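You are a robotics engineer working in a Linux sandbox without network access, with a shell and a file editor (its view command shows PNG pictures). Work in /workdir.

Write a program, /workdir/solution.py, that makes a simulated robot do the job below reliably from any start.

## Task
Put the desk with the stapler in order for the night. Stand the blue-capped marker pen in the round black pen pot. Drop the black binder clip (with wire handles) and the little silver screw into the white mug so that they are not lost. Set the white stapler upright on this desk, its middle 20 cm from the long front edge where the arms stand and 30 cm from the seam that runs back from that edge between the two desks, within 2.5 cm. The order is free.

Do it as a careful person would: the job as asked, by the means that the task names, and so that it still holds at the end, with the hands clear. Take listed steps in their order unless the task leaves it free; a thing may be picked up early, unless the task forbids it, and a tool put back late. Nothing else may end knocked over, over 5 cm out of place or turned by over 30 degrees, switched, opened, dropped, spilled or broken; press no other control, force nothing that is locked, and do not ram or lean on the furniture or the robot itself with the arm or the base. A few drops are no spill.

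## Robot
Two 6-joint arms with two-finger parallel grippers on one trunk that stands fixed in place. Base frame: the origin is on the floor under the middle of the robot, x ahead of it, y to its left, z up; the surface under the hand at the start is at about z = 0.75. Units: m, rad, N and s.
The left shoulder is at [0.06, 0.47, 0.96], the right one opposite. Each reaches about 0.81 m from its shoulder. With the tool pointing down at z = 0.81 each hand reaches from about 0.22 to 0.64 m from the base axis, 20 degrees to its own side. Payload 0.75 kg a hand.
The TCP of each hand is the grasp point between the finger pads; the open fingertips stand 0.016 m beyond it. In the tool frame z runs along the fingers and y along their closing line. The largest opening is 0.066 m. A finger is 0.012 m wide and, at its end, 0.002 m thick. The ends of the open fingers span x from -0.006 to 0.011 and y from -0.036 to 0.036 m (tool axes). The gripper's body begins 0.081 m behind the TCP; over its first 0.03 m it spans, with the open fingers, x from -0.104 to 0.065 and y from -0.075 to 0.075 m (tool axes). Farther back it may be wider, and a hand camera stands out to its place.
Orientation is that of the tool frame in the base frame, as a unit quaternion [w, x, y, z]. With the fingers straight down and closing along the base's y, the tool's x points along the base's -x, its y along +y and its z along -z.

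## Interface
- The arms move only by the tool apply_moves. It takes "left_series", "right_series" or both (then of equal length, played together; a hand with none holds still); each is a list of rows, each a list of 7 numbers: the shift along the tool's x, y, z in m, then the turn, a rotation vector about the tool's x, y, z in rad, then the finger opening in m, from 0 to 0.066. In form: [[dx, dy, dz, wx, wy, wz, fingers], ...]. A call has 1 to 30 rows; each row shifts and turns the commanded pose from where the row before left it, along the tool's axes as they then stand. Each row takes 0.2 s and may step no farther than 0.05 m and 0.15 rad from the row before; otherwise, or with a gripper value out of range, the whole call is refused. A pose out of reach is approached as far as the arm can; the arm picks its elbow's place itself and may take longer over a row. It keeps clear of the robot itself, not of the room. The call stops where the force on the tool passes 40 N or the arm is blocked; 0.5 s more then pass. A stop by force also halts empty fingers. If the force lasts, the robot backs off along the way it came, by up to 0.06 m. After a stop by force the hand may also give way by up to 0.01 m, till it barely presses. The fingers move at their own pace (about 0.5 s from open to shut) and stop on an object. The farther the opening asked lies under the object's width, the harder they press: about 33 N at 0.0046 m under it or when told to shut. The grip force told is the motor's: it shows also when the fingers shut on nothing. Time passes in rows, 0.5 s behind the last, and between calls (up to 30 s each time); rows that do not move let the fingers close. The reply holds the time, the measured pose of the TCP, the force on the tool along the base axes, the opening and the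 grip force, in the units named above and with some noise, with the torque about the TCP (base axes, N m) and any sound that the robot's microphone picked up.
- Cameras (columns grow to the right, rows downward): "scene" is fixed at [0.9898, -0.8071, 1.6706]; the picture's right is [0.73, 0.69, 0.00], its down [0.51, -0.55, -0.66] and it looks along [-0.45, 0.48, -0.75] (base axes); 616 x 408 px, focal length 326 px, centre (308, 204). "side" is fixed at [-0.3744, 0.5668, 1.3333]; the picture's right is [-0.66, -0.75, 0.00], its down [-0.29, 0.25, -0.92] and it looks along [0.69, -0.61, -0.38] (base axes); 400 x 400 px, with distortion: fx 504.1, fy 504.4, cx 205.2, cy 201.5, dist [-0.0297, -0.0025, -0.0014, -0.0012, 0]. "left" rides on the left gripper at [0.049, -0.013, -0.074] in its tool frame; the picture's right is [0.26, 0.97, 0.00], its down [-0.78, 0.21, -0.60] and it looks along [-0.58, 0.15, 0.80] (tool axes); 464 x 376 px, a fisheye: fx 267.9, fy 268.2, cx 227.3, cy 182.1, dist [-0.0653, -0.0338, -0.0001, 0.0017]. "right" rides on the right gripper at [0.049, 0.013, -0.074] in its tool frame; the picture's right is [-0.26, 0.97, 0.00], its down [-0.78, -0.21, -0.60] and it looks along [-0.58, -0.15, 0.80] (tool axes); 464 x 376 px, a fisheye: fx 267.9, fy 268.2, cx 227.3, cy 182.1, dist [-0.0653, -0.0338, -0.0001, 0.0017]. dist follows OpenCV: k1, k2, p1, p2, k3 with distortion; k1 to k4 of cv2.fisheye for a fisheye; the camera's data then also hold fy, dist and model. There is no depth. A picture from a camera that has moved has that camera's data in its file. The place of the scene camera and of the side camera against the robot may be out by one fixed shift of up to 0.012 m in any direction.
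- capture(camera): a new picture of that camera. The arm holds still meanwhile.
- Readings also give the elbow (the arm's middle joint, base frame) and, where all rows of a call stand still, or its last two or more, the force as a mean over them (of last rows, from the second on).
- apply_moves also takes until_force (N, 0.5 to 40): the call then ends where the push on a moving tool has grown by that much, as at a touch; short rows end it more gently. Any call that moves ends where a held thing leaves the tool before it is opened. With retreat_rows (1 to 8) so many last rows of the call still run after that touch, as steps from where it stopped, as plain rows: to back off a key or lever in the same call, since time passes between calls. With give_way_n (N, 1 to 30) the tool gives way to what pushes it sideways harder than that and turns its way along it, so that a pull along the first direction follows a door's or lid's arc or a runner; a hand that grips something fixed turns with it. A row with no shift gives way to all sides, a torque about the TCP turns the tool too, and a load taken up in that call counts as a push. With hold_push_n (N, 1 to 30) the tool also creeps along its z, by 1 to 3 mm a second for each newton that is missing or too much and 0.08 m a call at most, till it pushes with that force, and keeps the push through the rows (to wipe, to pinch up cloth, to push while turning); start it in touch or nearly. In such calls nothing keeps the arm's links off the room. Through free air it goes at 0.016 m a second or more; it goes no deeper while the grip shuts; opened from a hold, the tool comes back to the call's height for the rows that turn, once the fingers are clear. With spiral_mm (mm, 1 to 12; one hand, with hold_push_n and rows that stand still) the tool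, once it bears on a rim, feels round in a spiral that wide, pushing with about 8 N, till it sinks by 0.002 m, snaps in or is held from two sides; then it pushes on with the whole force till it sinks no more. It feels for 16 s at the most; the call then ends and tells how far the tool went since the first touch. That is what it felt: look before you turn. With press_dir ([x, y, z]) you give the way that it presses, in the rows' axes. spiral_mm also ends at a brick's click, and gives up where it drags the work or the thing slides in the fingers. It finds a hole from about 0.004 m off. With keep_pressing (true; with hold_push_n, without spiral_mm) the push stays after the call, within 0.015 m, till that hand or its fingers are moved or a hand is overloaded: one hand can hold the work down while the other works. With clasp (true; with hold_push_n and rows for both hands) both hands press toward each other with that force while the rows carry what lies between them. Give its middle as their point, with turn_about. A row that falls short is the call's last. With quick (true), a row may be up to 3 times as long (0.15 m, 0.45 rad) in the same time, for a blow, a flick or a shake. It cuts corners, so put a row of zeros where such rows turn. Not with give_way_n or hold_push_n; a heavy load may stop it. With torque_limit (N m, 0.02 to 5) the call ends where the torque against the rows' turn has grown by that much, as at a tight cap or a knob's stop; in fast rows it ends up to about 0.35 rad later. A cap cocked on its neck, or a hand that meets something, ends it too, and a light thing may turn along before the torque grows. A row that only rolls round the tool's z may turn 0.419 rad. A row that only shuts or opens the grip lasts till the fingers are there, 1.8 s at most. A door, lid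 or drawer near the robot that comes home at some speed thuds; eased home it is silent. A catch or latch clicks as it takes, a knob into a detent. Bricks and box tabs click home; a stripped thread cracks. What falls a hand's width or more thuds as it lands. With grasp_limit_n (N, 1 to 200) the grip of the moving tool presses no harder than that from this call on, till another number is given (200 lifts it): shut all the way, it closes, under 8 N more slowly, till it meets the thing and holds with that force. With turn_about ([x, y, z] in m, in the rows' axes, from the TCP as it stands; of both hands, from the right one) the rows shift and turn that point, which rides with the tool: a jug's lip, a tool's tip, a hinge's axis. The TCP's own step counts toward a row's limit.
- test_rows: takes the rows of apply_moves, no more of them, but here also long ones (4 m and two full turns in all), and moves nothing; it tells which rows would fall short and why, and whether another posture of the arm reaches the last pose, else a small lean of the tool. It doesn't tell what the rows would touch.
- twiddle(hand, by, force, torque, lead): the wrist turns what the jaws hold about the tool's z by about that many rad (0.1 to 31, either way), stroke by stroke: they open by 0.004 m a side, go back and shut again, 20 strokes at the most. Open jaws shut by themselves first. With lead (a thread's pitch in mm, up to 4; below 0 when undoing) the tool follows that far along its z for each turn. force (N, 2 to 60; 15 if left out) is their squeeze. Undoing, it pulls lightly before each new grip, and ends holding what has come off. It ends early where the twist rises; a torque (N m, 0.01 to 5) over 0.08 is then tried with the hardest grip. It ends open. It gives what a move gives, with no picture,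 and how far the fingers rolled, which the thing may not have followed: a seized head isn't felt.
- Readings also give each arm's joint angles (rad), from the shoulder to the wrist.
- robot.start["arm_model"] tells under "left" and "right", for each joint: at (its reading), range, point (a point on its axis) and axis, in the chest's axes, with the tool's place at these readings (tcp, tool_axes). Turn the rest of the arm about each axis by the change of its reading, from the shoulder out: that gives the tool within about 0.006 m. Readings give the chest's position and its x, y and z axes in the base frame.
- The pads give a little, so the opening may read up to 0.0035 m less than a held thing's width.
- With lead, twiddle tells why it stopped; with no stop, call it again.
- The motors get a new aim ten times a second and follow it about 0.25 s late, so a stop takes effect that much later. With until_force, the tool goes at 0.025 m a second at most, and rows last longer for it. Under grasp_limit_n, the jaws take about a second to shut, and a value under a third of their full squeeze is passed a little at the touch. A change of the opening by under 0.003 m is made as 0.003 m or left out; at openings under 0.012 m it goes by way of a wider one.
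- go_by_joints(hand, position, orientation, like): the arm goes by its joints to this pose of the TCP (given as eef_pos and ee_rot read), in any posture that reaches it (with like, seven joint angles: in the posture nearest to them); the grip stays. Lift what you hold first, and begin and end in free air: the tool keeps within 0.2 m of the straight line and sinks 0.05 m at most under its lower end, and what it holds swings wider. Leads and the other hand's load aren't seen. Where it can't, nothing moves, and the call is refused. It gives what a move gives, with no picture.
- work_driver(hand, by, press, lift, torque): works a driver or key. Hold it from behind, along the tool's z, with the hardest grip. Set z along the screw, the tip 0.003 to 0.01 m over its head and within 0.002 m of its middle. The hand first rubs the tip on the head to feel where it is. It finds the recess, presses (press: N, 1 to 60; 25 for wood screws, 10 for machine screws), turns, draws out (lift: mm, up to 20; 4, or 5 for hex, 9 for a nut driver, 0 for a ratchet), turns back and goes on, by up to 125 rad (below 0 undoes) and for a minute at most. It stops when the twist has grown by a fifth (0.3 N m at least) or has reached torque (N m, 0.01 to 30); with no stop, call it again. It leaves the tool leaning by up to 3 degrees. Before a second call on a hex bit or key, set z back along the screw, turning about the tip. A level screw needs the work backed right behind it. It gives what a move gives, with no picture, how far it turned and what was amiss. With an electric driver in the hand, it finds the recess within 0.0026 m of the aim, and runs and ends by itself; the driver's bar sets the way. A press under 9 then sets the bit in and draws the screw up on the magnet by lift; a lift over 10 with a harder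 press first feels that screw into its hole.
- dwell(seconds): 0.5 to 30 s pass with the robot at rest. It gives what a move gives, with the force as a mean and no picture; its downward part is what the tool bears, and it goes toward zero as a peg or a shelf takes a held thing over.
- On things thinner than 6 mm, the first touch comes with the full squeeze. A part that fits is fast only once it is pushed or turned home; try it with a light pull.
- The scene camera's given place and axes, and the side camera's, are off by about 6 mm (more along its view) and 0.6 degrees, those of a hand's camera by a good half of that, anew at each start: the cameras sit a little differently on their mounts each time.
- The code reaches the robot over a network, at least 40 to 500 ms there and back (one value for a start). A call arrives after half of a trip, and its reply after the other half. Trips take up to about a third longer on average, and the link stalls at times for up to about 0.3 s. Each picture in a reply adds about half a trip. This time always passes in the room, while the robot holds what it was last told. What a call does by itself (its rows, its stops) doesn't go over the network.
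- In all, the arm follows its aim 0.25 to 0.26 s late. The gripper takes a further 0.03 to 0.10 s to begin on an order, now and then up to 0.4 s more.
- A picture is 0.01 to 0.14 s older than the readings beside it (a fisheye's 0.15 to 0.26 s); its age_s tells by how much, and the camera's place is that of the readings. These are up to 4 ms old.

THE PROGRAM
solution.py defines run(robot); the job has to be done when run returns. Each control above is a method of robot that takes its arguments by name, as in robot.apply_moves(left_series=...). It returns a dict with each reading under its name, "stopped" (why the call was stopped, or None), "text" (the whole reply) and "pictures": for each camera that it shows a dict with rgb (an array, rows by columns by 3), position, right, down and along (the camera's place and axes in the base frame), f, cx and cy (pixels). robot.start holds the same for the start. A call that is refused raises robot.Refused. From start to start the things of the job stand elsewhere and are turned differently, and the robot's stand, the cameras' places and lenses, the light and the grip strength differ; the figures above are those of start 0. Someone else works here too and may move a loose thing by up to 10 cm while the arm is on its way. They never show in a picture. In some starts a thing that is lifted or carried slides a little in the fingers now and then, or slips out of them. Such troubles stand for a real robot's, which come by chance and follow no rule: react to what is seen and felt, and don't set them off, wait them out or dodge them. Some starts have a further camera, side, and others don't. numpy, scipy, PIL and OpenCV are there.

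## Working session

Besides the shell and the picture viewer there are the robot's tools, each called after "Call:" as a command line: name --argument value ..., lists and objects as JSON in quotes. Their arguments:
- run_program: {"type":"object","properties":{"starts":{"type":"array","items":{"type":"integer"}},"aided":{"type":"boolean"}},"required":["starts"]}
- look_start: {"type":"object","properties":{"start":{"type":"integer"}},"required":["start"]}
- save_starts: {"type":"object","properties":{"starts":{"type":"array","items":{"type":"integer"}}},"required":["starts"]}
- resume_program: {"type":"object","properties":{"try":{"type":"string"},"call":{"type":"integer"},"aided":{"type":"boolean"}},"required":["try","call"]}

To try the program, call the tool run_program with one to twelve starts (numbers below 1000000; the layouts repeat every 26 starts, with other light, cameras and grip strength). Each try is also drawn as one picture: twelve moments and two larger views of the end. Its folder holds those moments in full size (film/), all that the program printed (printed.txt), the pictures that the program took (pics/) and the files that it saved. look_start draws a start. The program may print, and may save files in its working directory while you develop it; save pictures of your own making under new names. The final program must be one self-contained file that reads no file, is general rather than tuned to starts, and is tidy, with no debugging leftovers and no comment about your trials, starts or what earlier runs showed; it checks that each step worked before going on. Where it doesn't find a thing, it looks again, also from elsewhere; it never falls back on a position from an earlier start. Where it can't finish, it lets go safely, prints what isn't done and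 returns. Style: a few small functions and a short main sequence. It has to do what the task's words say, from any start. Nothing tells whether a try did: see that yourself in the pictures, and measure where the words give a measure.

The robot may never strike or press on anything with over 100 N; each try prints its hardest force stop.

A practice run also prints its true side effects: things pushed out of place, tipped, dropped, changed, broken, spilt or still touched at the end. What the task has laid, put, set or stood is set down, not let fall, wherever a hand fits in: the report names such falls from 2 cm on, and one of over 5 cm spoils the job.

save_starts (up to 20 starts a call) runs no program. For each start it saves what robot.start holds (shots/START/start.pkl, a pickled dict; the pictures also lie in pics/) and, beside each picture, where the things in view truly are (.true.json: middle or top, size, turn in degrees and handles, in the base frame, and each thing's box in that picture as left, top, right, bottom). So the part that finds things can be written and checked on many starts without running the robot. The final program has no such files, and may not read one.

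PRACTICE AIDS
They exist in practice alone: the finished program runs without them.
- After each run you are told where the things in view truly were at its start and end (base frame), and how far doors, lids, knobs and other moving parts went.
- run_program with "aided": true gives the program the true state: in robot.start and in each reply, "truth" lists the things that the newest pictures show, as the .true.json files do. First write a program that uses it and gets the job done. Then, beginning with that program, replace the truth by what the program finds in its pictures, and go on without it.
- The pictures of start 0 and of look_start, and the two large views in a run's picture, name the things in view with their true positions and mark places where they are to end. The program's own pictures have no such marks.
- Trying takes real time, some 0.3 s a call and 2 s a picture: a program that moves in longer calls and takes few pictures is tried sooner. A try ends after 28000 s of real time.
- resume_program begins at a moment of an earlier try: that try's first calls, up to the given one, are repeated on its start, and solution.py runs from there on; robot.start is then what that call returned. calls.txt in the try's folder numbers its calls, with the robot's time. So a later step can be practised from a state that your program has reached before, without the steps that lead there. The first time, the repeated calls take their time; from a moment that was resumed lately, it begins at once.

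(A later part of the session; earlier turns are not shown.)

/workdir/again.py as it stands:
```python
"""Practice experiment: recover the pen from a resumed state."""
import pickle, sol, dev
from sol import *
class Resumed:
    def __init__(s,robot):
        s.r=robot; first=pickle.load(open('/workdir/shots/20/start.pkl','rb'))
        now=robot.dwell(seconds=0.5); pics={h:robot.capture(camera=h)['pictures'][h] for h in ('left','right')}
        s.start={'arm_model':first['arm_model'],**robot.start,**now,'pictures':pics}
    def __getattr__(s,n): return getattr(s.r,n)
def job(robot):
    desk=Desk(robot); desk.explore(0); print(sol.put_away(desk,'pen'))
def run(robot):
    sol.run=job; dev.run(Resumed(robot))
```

```bash
cd /workdir && ls && cat solution.py && wc -l sol.py final_10of10.py && diff final_10of10.py sol.py
```

```text
__pycache__
after.txt
again.py
before.txt
camlib.py
close_stapler.pkl
data.py
dev.py
devutil.py
drop.py
ds.py
e1.py
e10.py
e11.py
e12.py
e13.py
e14.py
e15.py
e16.py
e17.py
e18.py
e19.py
e2.py
e20.py
e21.py
e22.py
e3.py
e4.py
e5.py
e6.py
e7.py
e8.py
e9.py
ed.py
exp_err.py
final_10of10.py
fitmodel.py
gt.py
gt2.py
k2.py
kin.py
lean.py
mont.py
part1.py
part2.py
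pics
runs
screwP.pkl
screwP2.pkl
sheet.py
shots
show_truth.py
sol.py
sol_v1.py
sol_v10.py
sol_v11.py
sol_v2.py
sol_v3.py
sol_v4.py
sol_v5.py
sol_v6.py
sol_v7.py
sol_v8.py
sol_v9.py
solution.py
squeeze.py
start0
stub.py
sv.py
t1.py
t10.py
t11.py
t12.py
t13.py
t14.py
t15.py
t16.py
t17.py
t18.py
t19.py
t2.py
t20.py
t21.py
t22.py
t23.py
t24.py
t25.py
t26.py
t27.py
t28.py
t29.py
t3.py
t30.py
t31.py
t32.py
t33.py
t34.py
t35.py
t36.py
t37.py
t38.py
t39.py
t4.py
t40.py
t41.py
t42.py
t43.py
t44.py
t45.py
t46.py
t47.py
t48.py
t49.py
t5.py
t50.py
t51.py
t52.py
t53.py
t54.py
t55.py
t56.py
t57.py
t58.py
t59.py
t6.py
t60.py
t61.py
t62.py
t63.py
t64.py
t65.py
t66.py
t67.py
t68.py
t69.py
t7.py
t70.py
t71.py
t72.py
t73.py
t74.py
t75.py
t8.py
t9.py
tr.sh
v
vis.py
import sys
sys.path.insert(0, '/workdir')
from again import run
  1114 sol.py
  1094 final_10of10.py
  2208 total
57a58,65
> def apart(pose, other):
>     return np.linalg.norm(pose[:2] - other[:2])
> 
> 
> def leaning(poses):
>     return poses.shape[-1] > 3
> 
> 
59c67,72
<     """A thing's own points in the base frame, for poses (x, y, yaw) on the desk."""
---
>     """A thing's own points in the base frame, for poses (x, y, yaw) on the desk; a leaning pen also has a pitch."""
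>     if leaning(poses):
>         x, y, *angles = np.moveaxis(poses, -1, 0)
>         rots = turn("ZYX"[:len(angles)], *angles)
>         middle = np.stack([x, y, DESK + 0.007 + 0.066 * abs(rots[..., 2, 0])], -1)
>         return middle[..., None, :] + (points - 0.009 * UP) @ inverse(rots)
266a280
> PITCHES = np.radians([-62, -50, -38, -26, 26, 38, 50, 62])  # at which a fallen pen may lean on something
272c286
<     eye = placed(sight[:, None], poses * [0, 0, -1])[..., :2]
---
>     eye = placed(sight[:, None], poses[:, :3] * [0, 0, -1])[..., :2]
273a288,290
>     if leaning(poses):  # the pen is round, so its outline is rolled to face the camera
>         x, y, z = np.einsum("ni,nij->jn", sight, turn("ZY", *poses.T[2:]))
>         poses, eye = np.c_[poses, np.arctan2(-y, z)], np.c_[x, 0 * y][:, None]
288,291c305,309
< def find(views, name, spots, yaws):
<     """Of a grid of spots and some yaws, the poses that the pictures agree with best, refined, with their scores."""
<     poses = np.insert(spots, 2, 0, -1)
<     total, weights = np.zeros((2, len(yaws)) + spots.shape[:2])
---
> def find(views, name, low, high, turns):
>     """The poses between two corners, at about these turns, that the pictures agree with best, with their scores."""
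>     step = 0.003 if name in ROUND else 0.006
>     spots = np.stack(np.meshgrid(*map(np.arange, low, high, (step, step)), indexing="ij"), -1)
>     total, weights = np.zeros((2, len(turns)) + spots.shape[:2])
296c314
<         for k, yaw in enumerate(yaws):
---
>         for k, angles in enumerate(turns):
298c316
<             score[near], weight[near] = likeness(view, name, poses[near] + [0, 0, yaw])
---
>             score[near], weight[near] = likeness(view, name, np.c_[spots[near], np.tile(angles, (near.sum(), 1))])
304,305c322,324
<         scores[np.cos(yaws - yaws[k]) > 0.8, max(i - 3, 0):i + 4, max(j - 3, 0):j + 4] = -1
<         found.append(refine(views, name, poses[i, j] + [0, 0, yaws[k]]))
---
>         same = (np.cos(turns[:, 0] - turns[k, 0]) > 0.8) & (turns[:, 1:] == turns[k, 1:]).all(1)
>         scores[same, max(i - 3, 0):i + 4, max(j - 3, 0):j + 4] = -1
>         found.append(refine(views, name, np.r_[spots[i, j], turns[k]]))
312c331
<     step = [0.006 if name == "pot" else 0.003] * 2 + [0.1 * (name not in ROUND)]
---
>     step = [0.006 if name == "pot" else 0.003] * 2 + [0.1 * (name not in ROUND)] + [0] * leaning(start)
447c466
<             reach = np.linalg.norm((self.forward(joints)[0] - self.shoulder)[:2])
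---
>             reach = apart(self.forward(joints)[0], self.shoulder)
652,653d670
<         step = 0.003 if name in ROUND else 0.006
<         spots = np.stack(np.meshgrid(*map(np.arange, low, high, (step, step)), indexing="ij"), -1)
655,657c672,677
<         shape = "far screw" if name == "screw" and not close else name
<         found = [(pose, score - (0 if close else self.doubt(name, pose, score)))
<                  for pose, score in find(views, shape, spots, np.zeros(1) if name in ROUND else yaws)]
---
>         turns = np.zeros((1, 1)) if name in ROUND else grid(yaws, *known[3:, None]) if close else grid(yaws)
>         found = find(views, "far screw" if name == "screw" and not close else name, low, high, turns)
>         best, score = max(found, key=lambda pair: pair[1])
>         if name == "pen" and not close and score < UNMISTAKABLE:
>             found += find(views, name, best[:2] - 0.1, best[:2] + 0.1, grid(yaws, PITCHES))
>         found = [(pose, score - (0 if close else self.doubt(name, pose, score))) for pose, score in found]
661c681
<         there = score > (0.12 + 10 * np.linalg.norm((pose - known)[:2]) if close else SURE[name])
---
>         there = score > (0.12 + 10 * apart(pose, known) if close else SURE[name])
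672c692
<         in_vain = sum(missed == name and np.linalg.norm((place - pose)[:2]) < 0.03 for missed, place in self.misses)
---
>         in_vain = sum(missed == name and apart(place, pose) < 0.03 for missed, place in self.misses)
761c781
<     rots = turn("ZX", pose[2] + np.radians(skews), np.radians(rolls)) @ hold.rot
---
>     rots = turn("ZYX", pose[2] + np.radians(skews), pose[3:].sum(), np.radians(rolls)) @ hold.rot
777c797
<     yaws = np.arange(24) * np.pi / 12 if spot is None else spot[2:]
---
>     yaws = np.arange(24) * np.pi / 12 if spot is None else spot[2:3]
803c823
<         hold = Hold(arm, np.array(point), turn("ZY", flip, tilt) @ DOWN)
---
>         hold = Hold(arm, point - 0.006 * UP * leaning(pose), turn("ZY", flip, tilt) @ DOWN)
809,810c829,830
<                            for old, place in desk.tried if np.linalg.norm((place - pose)[:2]) < 0.02)
<             plans.append(Plan(grasp.cost + release.cost + 0.5 * failures, hold, grasp, spot))
---
>                            for old, place in desk.tried if apart(place, pose) < 0.02)
>             plans.append(Plan(grasp.cost + release.cost + failures, hold, grasp, spot))
872,873c892
<         off = desk.at[name] - grasp.planned
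<         if np.linalg.norm(off[:2]) < 0.02 and abs(wrap(off[2])) < 0.25:
---
>         if apart(desk.at[name], grasp.planned) < 0.02 and abs(wrap(desk.at[name][2] - grasp.planned[2])) < 0.25:
901c920,921
<     touch_desk(arm, stops[0], rot)
---
>     if not leaning(grasp.planned):
>         touch_desk(arm, stops[0], rot)
951c971
<         elif np.linalg.norm((desk.at[home] - known)[:2]) < 0.02:
---
>         elif apart(desk.at[home], known) < 0.02:
1055c1075
<                 if np.linalg.norm(desk.at[name][:2] - desk.goal()) < 0.01:
---
>                 if apart(desk.at[name], desk.goal()) < 0.01:
```

```bash
cd /workdir && cat again.py && cat tr.sh && ./tr.sh 038_start20 | head -150
```

```text
"""Practice experiment: recover the pen from a resumed state."""
import pickle, sol, dev
from sol import *
class Resumed:
    def __init__(s,robot):
        s.r=robot; first=pickle.load(open('/workdir/shots/20/start.pkl','rb'))
        now=robot.dwell(seconds=0.5); pics={h:robot.capture(camera=h)['pictures'][h] for h in ('left','right')}
        s.start={'arm_model':first['arm_model'],**robot.start,**now,'pictures':pics}
    def __getattr__(s,n): return getattr(s.r,n)
def job(robot):
    desk=Desk(robot); desk.explore(0); print(sol.put_away(desk,'pen'))
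def run(robot):
    sol.run=job; dev.run(Resumed(robot))
#!/bin/bash
for r in "$@"; do echo "== $r"; grep -v '^    #' runs/$r/trace.txt | grep -v '  look\|glide\|swung' | cut -c1-140; done
== 038_start20
slack (-74,25,-15) mount (485,-125,-726)
slack (33,0,-12) mount (436,133,-675)
seam (408)
seam (693)
  find pot 0 12 -> (411,-236) (0) score 0.66 next 0.21 
  find mug 0 12 -> (412,323) (0) score 0.86 next 0.36 
handle 55 None
  find stapler 0 12 -> (570,100) (279) score 0.59 next 0.27 
  find pen 0 12 -> (298,-131) (163) score 0.45 next 0.41 
  find pen 0 12 -> (236,-114) (353,50) score 0.82 next 0.36 
  find clip 0 12 -> (415,19) (12) score 0.85 next 0.37 
  find screw 0 12 -> (274,377) (0) score 0.76 next 0.36 
seam (403)
seam (706)
  find pot 14 1 -> (411,-237) (0) score 0.84  
PLAN pen right cost 1.72 point (-46,0,3) tilt -24 roll -0 (210,-111,844) None
  find pen 15 1 -> (223,-119) (348,50) score 0.66  
  feel False off (-0,-1,-1) herr (-0)
  find pen 16 1 -> (222,-120) (350,50) score 0.34  
RETRY in reach the right arm was stopped: stopped in row 3 (right hand): the held thing left the tool; the commanded pose is now the measure
RETRY in pick the right arm was stopped: stopped in row 3 (right hand): the held thing left the tool; the commanded pose is now the measured
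BACKED OFF
  find pot 17 1 -> (413,-240) (0) score 0.83  
  find pot 18 12 -> (410,-236) (0) score 0.67 next 0.26 
  find mug 18 12 -> (410,326) (0) score 0.78 next 0.39 
handle 49 None
  find stapler 18 12 -> (566,101) (281) score 0.68 next 0.26 
  find pen 18 12 -> (295,-132) (162) score 0.41 next 0.36 
  find pen 18 12 -> (238,-111) (350,50) score 0.78 next 0.35 
  find clip 18 12 -> (415,20) (11) score 0.87 next 0.34 
  find screw 18 12 -> (273,378) (0) score 0.81 next 0.41 
PLAN pen right cost 1.68 point (-46,0,3) tilt -24 roll 0 (213,-106,844) None
  find pen 30 1 -> (223,-119) (349,50) score 0.66  
  feel False off (-0,-0,-0) herr (-0)
  find pen 31 1 -> (221,-118) (338,50) score 0.25  
RETRY in pick the pen is not in the fingers (opening 0.000 m)
BACKED OFF
  find pot 32 1 -> (412,-239) (0) score 0.84  
  find pot 33 12 -> (410,-236) (0) score 0.67 next 0.24 
  find mug 33 12 -> (411,326) (0) score 0.76 next 0.36 
handle 52 None
  find stapler 33 12 -> (570,101) (283) score 0.63 next 0.28 
  find pen 33 12 -> (297,-132) (160) score 0.39 next 0.33 
  find pen 33 12 -> (236,-101) (343,38) score 0.76 next 0.33 
  find clip 33 12 -> (416,21) (12) score 0.86 next 0.35 
  find screw 33 12 -> (276,378) (0) score 0.76 next 0.41 
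PLAN pen right cost 0.10 point (46,0,3) tilt 0 roll 0 (268,-111,774) None
  find pen 45 1 -> (230,-111) (340,38) score 0.80  
  feel False off (0,0,0) herr (-0)
  find pen 46 1 -> (228,-112) (339,38) score 0.50  
PICKED pen w 18.9
  find pot 47 1 -> (413,-240) (0) score 0.81  
  gauge (1,0,8) tip 2
  feel True off (1,1,15) herr (-0)
  floor True
PUT_IN pen None
  find pot 49 1 -> (412,-237) (0) score 0.62  
  new 651
PUT_AWAY pen True
end calls 223 clock 430.0 real 542
```

```bash
cd /workdir && sed -n 1,420p sol.py
```

```text
"""Tidy the desk: pen into the pot, screw and clip into the mug, stapler onto its spot.

The hand cameras survey the desk. Its straight edges calibrate the wrists, its seams give the stapler's spot, and the
things are found by fitting their outlines. Each thing is then seen from close up, grasped, delivered and checked in a
new picture. A step that fails raises Retry; the thing is then sought again and the step is planned anew.
"""
import itertools
from collections import namedtuple
from contextlib import suppress

import cv2
import numpy as np
from scipy.ndimage import gaussian_filter1d, maximum_filter, minimum_filter
from scipy.spatial.transform import Rotation

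DESK, DESK_DEPTH = 0.75, 0.614  # the desk top's height, and its size from the front edge to the back seam
FROM_FRONT, FROM_SEAM = 0.20, 0.30  # the stapler's spot
UP = np.array([0.0, 0.0, 1.0])
DOWN = np.diag([-1.0, 1.0, -1.0])  # the tool's axes with the fingers straight down
OPEN = 0.066
PAD = np.array([0.005, 0.0, 0.008])  # where the fingertips hold a thing, in the tool's frame
PARK = np.array([0.0, -0.5, 1.8, 0.0, 1.75, 0.0])  # the joint angles of an arm that is out of the way


class Retry(Exception):
    """A step did not work out."""


class Lost(Retry):
    """A thing was not found anywhere."""


# ---------------------------------------------------------------- geometry

def turn(axes, *angles):
    angles = np.stack(np.broadcast_arrays(*angles), -1)
    return Rotation.from_euler(axes, angles.reshape(-1, len(axes))).as_matrix().reshape(*angles.shape[:-1], 3, 3)


def inverse(rot):
    return np.swapaxes(rot, -1, -2)


def blend(first, last, shares):
    """Orientations on the shortest turn from one to another."""
    whole = Rotation.from_matrix(first.T @ last).as_rotvec()
    return first @ Rotation.from_rotvec(np.outer(shares, whole)).as_matrix()


def wrap(angle):
    return (angle + np.pi) % (2 * np.pi) - np.pi


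def grid(*ranges):
    return np.stack(np.meshgrid(*ranges, indexing="ij"), -1).reshape(-1, len(ranges))


def apart(pose, other):
    return np.linalg.norm(pose[:2] - other[:2])


def leaning(poses):
    return poses.shape[-1] > 3


def placed(points, poses):
    """A thing's own points in the base frame, for poses (x, y, yaw) on the desk; a leaning pen also has a pitch."""
    if leaning(poses):
        x, y, *angles = np.moveaxis(poses, -1, 0)
        rots = turn("ZYX"[:len(angles)], *angles)
        middle = np.stack([x, y, DESK + 0.007 + 0.066 * abs(rots[..., 2, 0])], -1)
        return middle[..., None, :] + (points - 0.009 * UP) @ inverse(rots)
    cos, sin = np.cos(poses[..., 2:]), np.sin(poses[..., 2:])
    x, y, z = np.moveaxis(points, -1, 0)
    x, y = poses[..., :1] + cos * x - sin * y, poses[..., 1:2] + sin * x + cos * y
    return np.stack(np.broadcast_arrays(x, y, z + DESK), -1)


def distance(points, blocks):
    """From each point to the nearest block (x, y, yaw, half length, half width, rounding, bottom, top)."""
    def join(a, b):
        return np.hypot(a.clip(0), b.clip(0)) + np.maximum(a, b).clip(None, 0)
    x, y, yaw, length, width, rounding, bottom, top = np.transpose(blocks)
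    dx, dy, z = points[..., :1] - x, points[..., 1:2] - y, points[..., 2:]
    flat = join(abs(dx * np.cos(yaw) + dy * np.sin(yaw)) - length, abs(dy * np.cos(yaw) - dx * np.sin(yaw)) - width)
    return join(flat - rounding, np.maximum(z - top, bottom - z)).min(-1)


def climb(score, start, step, rounds=8):
    """Pattern search for the top of a vectorised score."""
    moves = np.unique(grid(*[(0, -1, 1)] * len(start)) * step, axis=0)
    for k in range(rounds):
        tries = start + moves * 0.7 ** k
        values = score(tries)
        start = tries[values.argmax()]
    return start, values.max()


# ---------------------------------------------------------------- pictures

# One finger of a shut hand, in the tool's frame: the outline of its tip, and the corners of its hull.
TIP_OUTLINE = np.array([[0.0157, 0.0155, -0.015], [0.010, 0, 0.016], [0, 0, 0.016], [-0.0123, 0.003, -0.020]])
FINGER = np.array([[x, y, z] for x, z, thick in ((0.010, 0.016, 0.002), (0, 0.016, 0.002), (0.028, -0.048, 0.027),
                                                 (0.031, -0.07, 0.03), (-0.024, -0.058, 0.025), (-0.024, -0.08, 0.04))
                   for y in (0, thick)])


def sample(image, pixels):
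    flat = np.asarray(pixels, np.float32).reshape(-1, 2)
    folded = np.resize(flat, (len(flat) // 1024 + 1, 1024, 2))
    values = cv2.remap(image, folded, None, cv2.INTER_LINEAR, borderValue=np.nan)
    return values.ravel()[:len(flat)].reshape(pixels.shape[:-1])


class View:
    """A hand camera's picture, with the camera's corrected place and the fingers masked out."""

    def __init__(self, arm, picture):
        self.arm, self.picture = arm, picture
        self.joints, self.opening, self.load = arm.read_joints(), arm.width(), arm.load
        rgb = cv2.GaussianBlur(picture["rgb"].astype(np.float32), (0, 0), 0.8) + 8
        self.grey, self.blue = np.log(rgb.mean(2)), np.log(rgb[..., 2] / rgb[..., 0])
        self.place()

    def lens(self, rays):
        x, y, z = np.moveaxis(rays.astype(np.float32), -1, 0)
        radius = np.sqrt(x * x + y * y) + 1e-9
        angle = np.minimum(np.arctan2(radius, z), 1.3)
        scale = angle * np.polyval(np.float32([*self.picture["dist"][::-1], 1]), angle * angle) / radius
        f, fy, cx, cy = (float(self.picture[key]) for key in ("f", "fy", "cx", "cy"))
        return np.stack([x * scale * f + cx, y * scale * fy + cy], -1)

    def tool_pixels(self, points):
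        return self.lens((points - self.arm.mount) @ self.arm.camera_axes.T)

    def pixels(self, points):
        return self.lens((points - self.eye) @ self.axes.T)

    def read(self, layer, points):
        """The layer's values where points of the base frame show; NaN where they are hidden."""
        return sample(self.layers[layer], self.pixels(points))

    def place(self):
        """Work out the camera's place and the masked layers from the arm's present calibration."""
        arm = self.arm
        position, rot, _ = arm.forward(self.joints + arm.slack)
        self.eye, self.axes = position + rot @ arm.mount, arm.camera_axes @ rot.T
        rows, columns = np.indices(self.grey.shape)
        hidden = (np.hypot(columns - self.picture["cx"], rows - self.picture["cy"]) > 228).astype(np.uint8)
        bodies = [(FINGER + [0, self.opening / 2, 0]) * [1, side, 1] for side in (-1, 1)]
        if len(self.load):
            bulk = self.load[self.load[:, 3] == self.load[:, 3].max()]
            bodies.append((bulk[:, None, :3] + bulk[:, None, 3:] * 1.3 * np.r_[np.eye(3), -np.eye(3)]).reshape(-1, 3))
        for corners in bodies:
            edges = self.tool_pixels(np.linspace(corners[:, None], corners[None], 7).reshape(-1, 3))
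            cv2.fillConvexPoly(hidden, cv2.convexHull(edges.astype(np.int32)), 1)
        self.clear = cv2.dilate(hidden, np.ones((7, 7))) == 0
        busy = np.log(cv2.GaussianBlur(np.hypot(*np.gradient(self.grey)), (0, 0), 1.0) + 0.02)
        self.layers = {name: np.where(self.clear, layer, np.nan).astype(np.float32)
                       for name, layer in (("grey", self.grey), ("blue", self.blue), ("busy", busy))}

    def straight_edges(self, size=640, focal=230):
        """For each straight edge the normal (tool axes) of its plane through the camera, as long as the edge."""
        rays = np.c_[grid(range(size), range(size))[:, ::-1] - size / 2, np.full(size * size, focal)]
        flat = np.nan_to_num(np.exp(sample(self.grey - np.median(self.grey[self.clear]), self.lens(rays))))
        flat = np.clip(flat * 140, 0, 255).astype(np.uint8).reshape(size, size)
        lines = cv2.createLineSegmentDetector(quant=1.0).detect(flat)[0]
        ends = np.insert(np.zeros((0, 2, 2)) if lines is None else lines.reshape(-1, 2, 2) - size / 2, 2, focal, -1)
        ends /= np.linalg.norm(ends, axis=-1, keepdims=True)
        seen = np.isfinite(sample(self.layers["grey"], self.lens(np.linspace(ends[:, 0], ends[:, 1], 7)))).mean(0)
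        normals = np.cross(ends[:, 0], ends[:, 1])
        return normals[(seen > 0.7) & (np.linalg.norm(normals, axis=1) > 0.08)] @ self.arm.camera_axes


def fit_mount(views):
    """Where the camera sits on the hand, from the outline of the fingertips."""
    view, grey = views[0], np.max([v.grey for v in views], 0)
    points = np.linspace(TIP_OUTLINE[:-1], TIP_OUTLINE[1:], 12)[1:-1].reshape(-1, 3) + [0, view.opening / 2, 0]
    along = np.tile(np.diff(TIP_OUTLINE, axis=0), (10, 1))
    points, along = np.r_[points, points * [1, -1, 1]], np.r_[along, along * [-1, 1, -1]]
    tangent = view.tool_pixels(points + along * 0.01) - view.tool_pixels(points)
    inward = tangent[:, ::-1] * [1, -1] / np.linalg.norm(tangent, axis=1, keepdims=True)

    def contrast(shifts):
        at = view.tool_pixels(points - shifts[:, None])
        return sum(np.tanh(sample(grey, at - w * inward) - sample(grey, at + w * inward)).mean(1) for w in (1.5, 4))
    shifts = grid(*[np.linspace(-0.009, 0.009, 13)] * 3)
    return view.arm.mount + climb(contrast, shifts[contrast(shifts).argmax()], 0.001)[0]


def fit_slack(views):
    """The offsets of the three wrist joints that make the room's straight edges run along the base axes."""
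    edges = [view.straight_edges() for view in views]

    def squareness(slacks, width):
        total = -10 * (slacks ** 2).sum(1)
        for view, normals in zip(views, edges):
            length = np.linalg.norm(normals, axis=1)
            rots = view.arm.forward(view.joints + np.c_[0 * slacks, slacks])[1]
            askew = np.abs(rots @ normals.T).min(1) / length
            total += np.exp(-(askew / width) ** 2) @ length
        return total
    slacks = grid(*[np.linspace(-0.12, 0.12, 13)] * 3)
    return climb(lambda tries: squareness(tries, 0.015), slacks[squareness(slacks, 0.03).argmax()], 0.01, 10)[0]


def find_seam(views, axis, across, along):
    """Where a thin dark line crosses this axis of the desk."""
    offsets = np.arange(*across, 0.001)
    points = np.insert(grid(offsets, np.linspace(*along, 40))[:, [axis, 1 - axis]], 2, DESK, 1)
    aside, votes = np.eye(3)[axis] * 0.006, 0
    for view in views:
        before, on, behind = (view.read("grey", points + side * aside) for side in (-1, 0, 1))
        depth = np.minimum(before, behind) - on
        votes += np.nan_to_num(np.tanh(depth / 0.15)).clip(0) / np.linalg.norm(points - view.eye, axis=1) ** 3
    votes = gaussian_filter1d(votes.reshape(len(offsets), -1).sum(1), 4)
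    if votes.max() < 2.5 * np.median(votes):
        raise Retry("the seams between the desks were not found")
    return offsets[votes.argmax()]


# ---------------------------------------------------------------- the things

Cue = namedtuple("Cue", "layer contrast spots outward margins")


def cue(layer, contrast, corners, high, low):
    """The layer is higher, by about contrast or more, at a margin high outside an outline than at a margin low.

    The corners (x, y, top, foot) give one half of the outline, from the rear to the front. It is seen at the height
    foot where its side faces the camera, elsewhere at the height top."""
    corners = np.array(corners, float)
    spots = np.linspace(corners[:-1], corners[1:], 7)[1::2].reshape(-1, 4)
    outward = np.tile(np.diff(corners, axis=0)[:, [1, 0]] * [-1, 1], (3, 1))
    outward /= np.linalg.norm(outward, axis=1, keepdims=True)
    return Cue(layer, contrast, np.r_[spots, spots * [1, -1, 1, 1]], np.r_[outward, outward * [1, -1]], (high, low))


def ring(layer, contrast, height, high, low):
    """The layer is higher on a circle of radius high than on one of radius low."""
    angles = np.arange(24) * np.pi / 12
    outward = np.c_[np.cos(angles), np.sin(angles)]
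    return Cue(layer, contrast, np.tile([0, 0, height, height], (24, 1)), outward, (high, low))


def arc(y, radius, span, count):
    """Points round the y axis, on both sides of the top."""
    angles = np.linspace(-span, span, count)
    return np.c_[radius * np.sin(angles), [y] * count, radius * np.cos(angles)]


CAP = [(0.019, 0, 0.02, 0.02), (0.019, 0.009, 0.011, 0.008), (0.067, 0.009, 0.011, 0.007), (0.067, 0, 0.018, 0)]
BARREL = [(-0.06, 0, 0.02, 0.02), (-0.06, 0.0085, 0.01, 0.009), (0.019, 0.0085, 0.01, 0.009), (0.019, 0, 0.02, 0.02)]
JAWS = [(-0.01, 0, 0.016, 0), (-0.01, 0.016, 0.016, 0), (0.009, 0.016, 0.009, 0.005), (0.009, 0.006, 0.009, 0.005)]
WIRES = [(0.016, 0.006, 0.005, 0.005), (0.037, 0.006, 0.005, 0.005), (0.037, 0, 0.005, 0.005)]
LID = [(-0.06, 0, 0.029, 0.029), (-0.06, 0.014, 0.029, 0.029), (-0.03, 0.014, 0.041, 0.041), (0, 0.014, 0.05, 0.05),
       (0.052, 0.014, 0.059, 0.059), (0.052, 0, 0.059, 0.059)]
BLUE_EDGES = [(-0.067, 1), (-0.06, -1), (0.019, 1), (0.067, -1)]  # where along the pen blue begins (1) and ends (-1)
END_ON = 0.62  # the angle from the fingers' line within which a held pen hides its own far end
HANDLE = [(0.047, 0.006, 0.083, 0.083), (0.062, 0.006, 0.081, 0.081), (0.075, 0.006, 0.066, 0.066)]
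SCREW_EDGES = [arc(-0.0053, 0.0054, np.pi, 25), arc(-0.003, 0.0059, 1, 11), arc(0.0056, 0.0027, 1.3, 5),
               *[np.linspace([x, 0.001, 0], [x, 0.0056, 0], 6) for x in (-0.0027, 0.0027)]]
CUES = {
    "pen": [cue("blue", 0.4, CAP, -0.003, 0.004), cue("blue", 0.4, CAP, -0.007, 0.008),
            cue("grey", 0.1, BARREL, -0.004, 0.003)],
    "clip": [cue("grey", 0.5, JAWS, 0.003, -0.003), cue("grey", 0.7, JAWS, 0.011, -0.006),
             cue("grey", 0.1, WIRES, 0.007, -0.001)],
    "screw": [ring("busy", 1.0, 0.006, 0.0055, 0.013), ring("busy", 1.0, 0.006, 0.004, 0.018)],
    "stapler": [cue("grey", 0.06, LID, -0.002, 0.002), cue("grey", 0.12, LID, -0.006, 0.006)],
    "mug": [ring("grey", 0.15, 0.095, 0.037, 0.032), ring("grey", 0.3, 0.095, 0.037, 0.02)],
    "handle": [cue("grey", 0.15, HANDLE, -0.004, 0.005)],
    "pot": [ring("grey", 0.4, 0.096, 0.045, 0.038), ring("grey", 0.6, 0.004, 0.046, 0.032)],
}
CUES["far screw"] = [*CUES["screw"], ring("grey", 0.04, 0.002, 0.016, 0.007)]  # its shadow tells it from a speck
THINGS = ("pot", "mug", "stapler", "pen", "clip", "screw")
ROUND = ("screw", "far screw", "mug", "pot")
# The scores from which a thing counts as found in several pictures, and from which nothing else looks like it.
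SURE = {"pen": 0.4, "clip": 0.3, "screw": 0.2, "stapler": 0.3, "mug": 0.4, "pot": 0.2}
UNMISTAKABLE = 0.62
PITCHES = np.radians([-62, -50, -38, -26, 26, 38, 50, 62])  # at which a fallen pen may lean on something


def likeness(view, name, poses):
    """How well the picture agrees with the thing at each pose (x, y, yaw), and how far that counts."""
    sight = view.eye - placed(np.zeros((1, 3)), poses)[:, 0]
    eye = placed(sight[:, None], poses[:, :3] * [0, 0, -1])[..., :2]
    scores, shown = [], []
    if leaning(poses):  # the pen is round, so its outline is rolled to face the camera
        x, y, z = np.einsum("ni,nij->jn", sight, turn("ZY", *poses.T[2:]))
        poses, eye = np.c_[poses, np.arctan2(-y, z)], np.c_[x, 0 * y][:, None]
    for layer, contrast, spots, outward, margins in CUES[name]:
        heights = np.where(((eye - spots[:, :2]) * outward).sum(-1) > 0, spots[:, 3], spots[:, 2])
        probes = (np.dstack(np.broadcast_arrays(*(spots[:, :2] + margin * outward).T, heights)) for margin in margins)
        high, low = (view.read(layer, placed(points, poses)) for points in probes)
        votes = np.tanh((high - low) / contrast)
        count = np.isfinite(votes).sum(1).clip(1)
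        mean = np.nansum(votes, 1) / count
        scatter = np.sqrt(np.nansum((votes - mean[:, None]) ** 2, 1) / count)
        scores.append(mean - (1.3 if "screw" in name else 0.6) * scatter)
        shown.append(count / len(spots))
    nearness = np.minimum(0.35 / np.linalg.norm(sight, axis=1), 1) ** 3
    return np.mean(scores, 0), np.clip((np.min(shown, 0) - 0.25) / 0.5, 0, 1) * nearness


def find(views, name, low, high, turns):
    """The poses between two corners, at about these turns, that the pictures agree with best, with their scores."""
    step = 0.003 if name in ROUND else 0.006
    spots = np.stack(np.meshgrid(*map(np.arange, low, high, (step, step)), indexing="ij"), -1)
    total, weights = np.zeros((2, len(turns)) + spots.shape[:2])
    slop = 3 if len(views) > 1 else 1
    for view in views:
        sight = np.insert(spots, 2, DESK + CUES[name][0].spots[:, 2].mean(), -1) - view.eye
        near = np.linalg.norm(sight, axis=-1) < np.minimum(sight @ view.axes[2] / 0.6, 0.6)
        for k, angles in enumerate(turns):
            score, weight = np.zeros((2,) + near.shape)
            score[near], weight[near] = likeness(view, name, np.c_[spots[near], np.tile(angles, (near.sum(), 1))])
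            total[k] += maximum_filter(score * weight, slop)
            weights[k] += maximum_filter(weight, slop)
    scores, found = total / (weights + 0.3), []
    for _ in range(12 if len(views) > 1 else 4):
        k, i, j = np.unravel_index(scores.argmax(), scores.shape)
        same = (np.cos(turns[:, 0] - turns[k, 0]) > 0.8) & (turns[:, 1:] == turns[k, 1:]).all(1)
        scores[same, max(i - 3, 0):i + 4, max(j - 3, 0):j + 4] = -1
        found.append(refine(views, name, np.r_[spots[i, j], turns[k]]))
    return found


def refine(views, name, start):
    """Fit the thing in each picture by itself, from this pose on; the mean pose and score."""
    fits = [(start, 0, 0.1)]
    step = [0.006 if name == "pot" else 0.003] * 2 + [0.1 * (name not in ROUND)] + [0] * leaning(start)
    for view in views:
        if likeness(view, name, start[None])[1][0] > 0.1:
            pose, score = climb(lambda poses: likeness(view, name, poses)[0], start, step)
            fits.append((pose, score, likeness(view, name, pose[None])[1][0]))
    poses, scores, weights = map(np.array, zip(*fits))
    return np.average(poses, 0, weights * scores.clip(0.01) ** 2), np.average(scores, 0, weights)


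def find_handle(views, mug):
    poses = grid(mug[:1], mug[1:2], np.arange(-np.pi, np.pi, 0.05))
    votes = sum(np.prod(likeness(view, "handle", poses), 0) for view in views)
    return poses[gaussian_filter1d(votes, 2, mode="wrap").argmax(), 2]


def fit_screw(view, place, yaws):
    """How the screw lies near this place: so that the picture's sharp edges run along its head and its shank.

    It may also stand on its head, so the place is corrected only halfway."""
    poses = grid(*(middle + np.linspace(-0.0035, 0.0035, 15) for middle in place[:2]), yaws)
    pieces = np.hstack([(edge[:-1], edge[1:]) for edge in SCREW_EDGES]) @ turn("X", 0.345) + 0.0045 * UP
    first, last = (view.pixels(placed(ends, poses)) for ends in pieces)
    sharp = view.grey - cv2.GaussianBlur(view.grey, (0, 0), 1.5)
    down, right = (sample(slope, (first + last) / 2) for slope in np.gradient(sharp))
    slopes = (right + 1j * down) * np.exp(-1j * np.angle((last - first) @ [1, 1j]))
    best = poses[((abs(slopes.imag) - 1.6 * abs(slopes.real)) / (abs(slopes) + 0.02)).mean(1).argmax()]
    return np.r_[(place[:2] + best[:2]) / 2, best[2]]


# ---------------------------------------------------------------- the arms

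# The gripper's body and one finger as balls (x, y, z, radius) in the tool's frame.
BODY = np.array([[0, y, -0.097, 0.02] for y in (-0.057, -0.02, 0.02, 0.057)] +
                [[0.047, 0, -0.087, 0.027], [-0.085, 0, -0.112, 0.028], [-0.05, 0, -0.12, 0.03],
                 [0, 0, -0.135, 0.042], [0, 0, -0.19, 0.042]])
FINGER_BALLS = np.concatenate([np.linspace([0.008, 0.001, 0.012, 0.003], [0.017, 0.013, -0.06, 0.013], 5),
                               np.linspace([0.002, 0.001, 0.012, 0.003], [-0.013, 0.013, -0.06, 0.012], 5)])
NO_LOAD = np.zeros((0, 4))
CRANK = np.arctan(0.2)  # the angle by which the upper arm is cranked
STRETCHED = 0.9  # the elbow angle below which the arm is near full stretch
AT_EASE = 0.03  # how far short of full stretch the arm moves freely
TALL_THINGS = (0.5, 0, 0, 0.5, 0.7, 0, DESK, DESK + 0.1)  # a block round all that may stand on the desk
# How far each joint's aim has to lead it, either way; for the shoulder per metre of reach.
TRAIL = np.array([[-3, -95, -15, -4, -4, -4], [3, -8, 3, 4, 5, 4]]) / 1000


class Arm:
    """One arm. Its joint angles and poses are the readings, corrected by what pictures and touches have shown."""

    def __init__(self, robot, name):
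        self.robot, self.name, self.reading = robot, name, robot.start
        model, picture = robot.start["arm_model"][name], robot.start["pictures"][name]
        shoulder, elbow, wrist = np.array(model["point"])[[1, 3, 5]]
        self.side = np.sign(shoulder[1])
        self.signs = np.where([1, 0, 0, 1, 0, 1], np.sign(model["axis"][0][2]), 1)
        self.shoulder = shoulder + robot.start["chest position"]
        self.links = np.linalg.norm(np.diff([shoulder, elbow, wrist, model["tcp"]], axis=0), axis=1)
        self.limits = np.delete(model["range"], 2, 0).T
        self.limits[0, 4] = 0.15
        self.slack, self.shift, self.fingers, self.load = np.zeros(6), np.zeros(3), OPEN, NO_LOAD
        self.aim, self.stalls = self.read_joints(), 0
        position, rot = self.pose()
        self.mount = rot.T @ (picture["position"] - position)
        self.camera_axes = np.array([picture[key] for key in ("right", "down", "along")]) @ rot

    def read_joints(self):
        return np.delete(self.reading[self.name + "_joint angles"], 2)

    def joints(self):
        return self.read_joints() + self.slack

    def width(self):
        return self.reading[self.name + "_grip_width"]

    def pose(self):
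        return self.forward(self.joints())[:2]

    def calibrate(self, wrist_slack):
        """Take on the wrist's offsets; with the tool straight down over the desk they leave the TCP as read."""
        usual = self.solve(np.array([0.42, 0.3 * self.side, 0.85]), DOWN)[0]
        self.slack, self.shift = np.r_[0, 0, 0, wrist_slack], np.zeros(3)
        self.shift = self.forward(usual)[0] - self.forward(usual + self.slack)[0]

    def forward(self, joints):
        """The tool's pose at these joint angles, and the elbow's place."""
        q = np.moveaxis(joints * self.signs, -1, 0)
        elbow = self.shoulder + self.shift + self.links[0] * turn("ZY", q[0], q[1] + CRANK)[..., 2]
        forearm = turn("ZY", q[0], q[1] + q[2])
        rot = forearm @ turn("ZYZ", *q[3:])
        return elbow + self.links[1] * forearm[..., 2] + self.links[2] * rot[..., 2], rot, elbow
```

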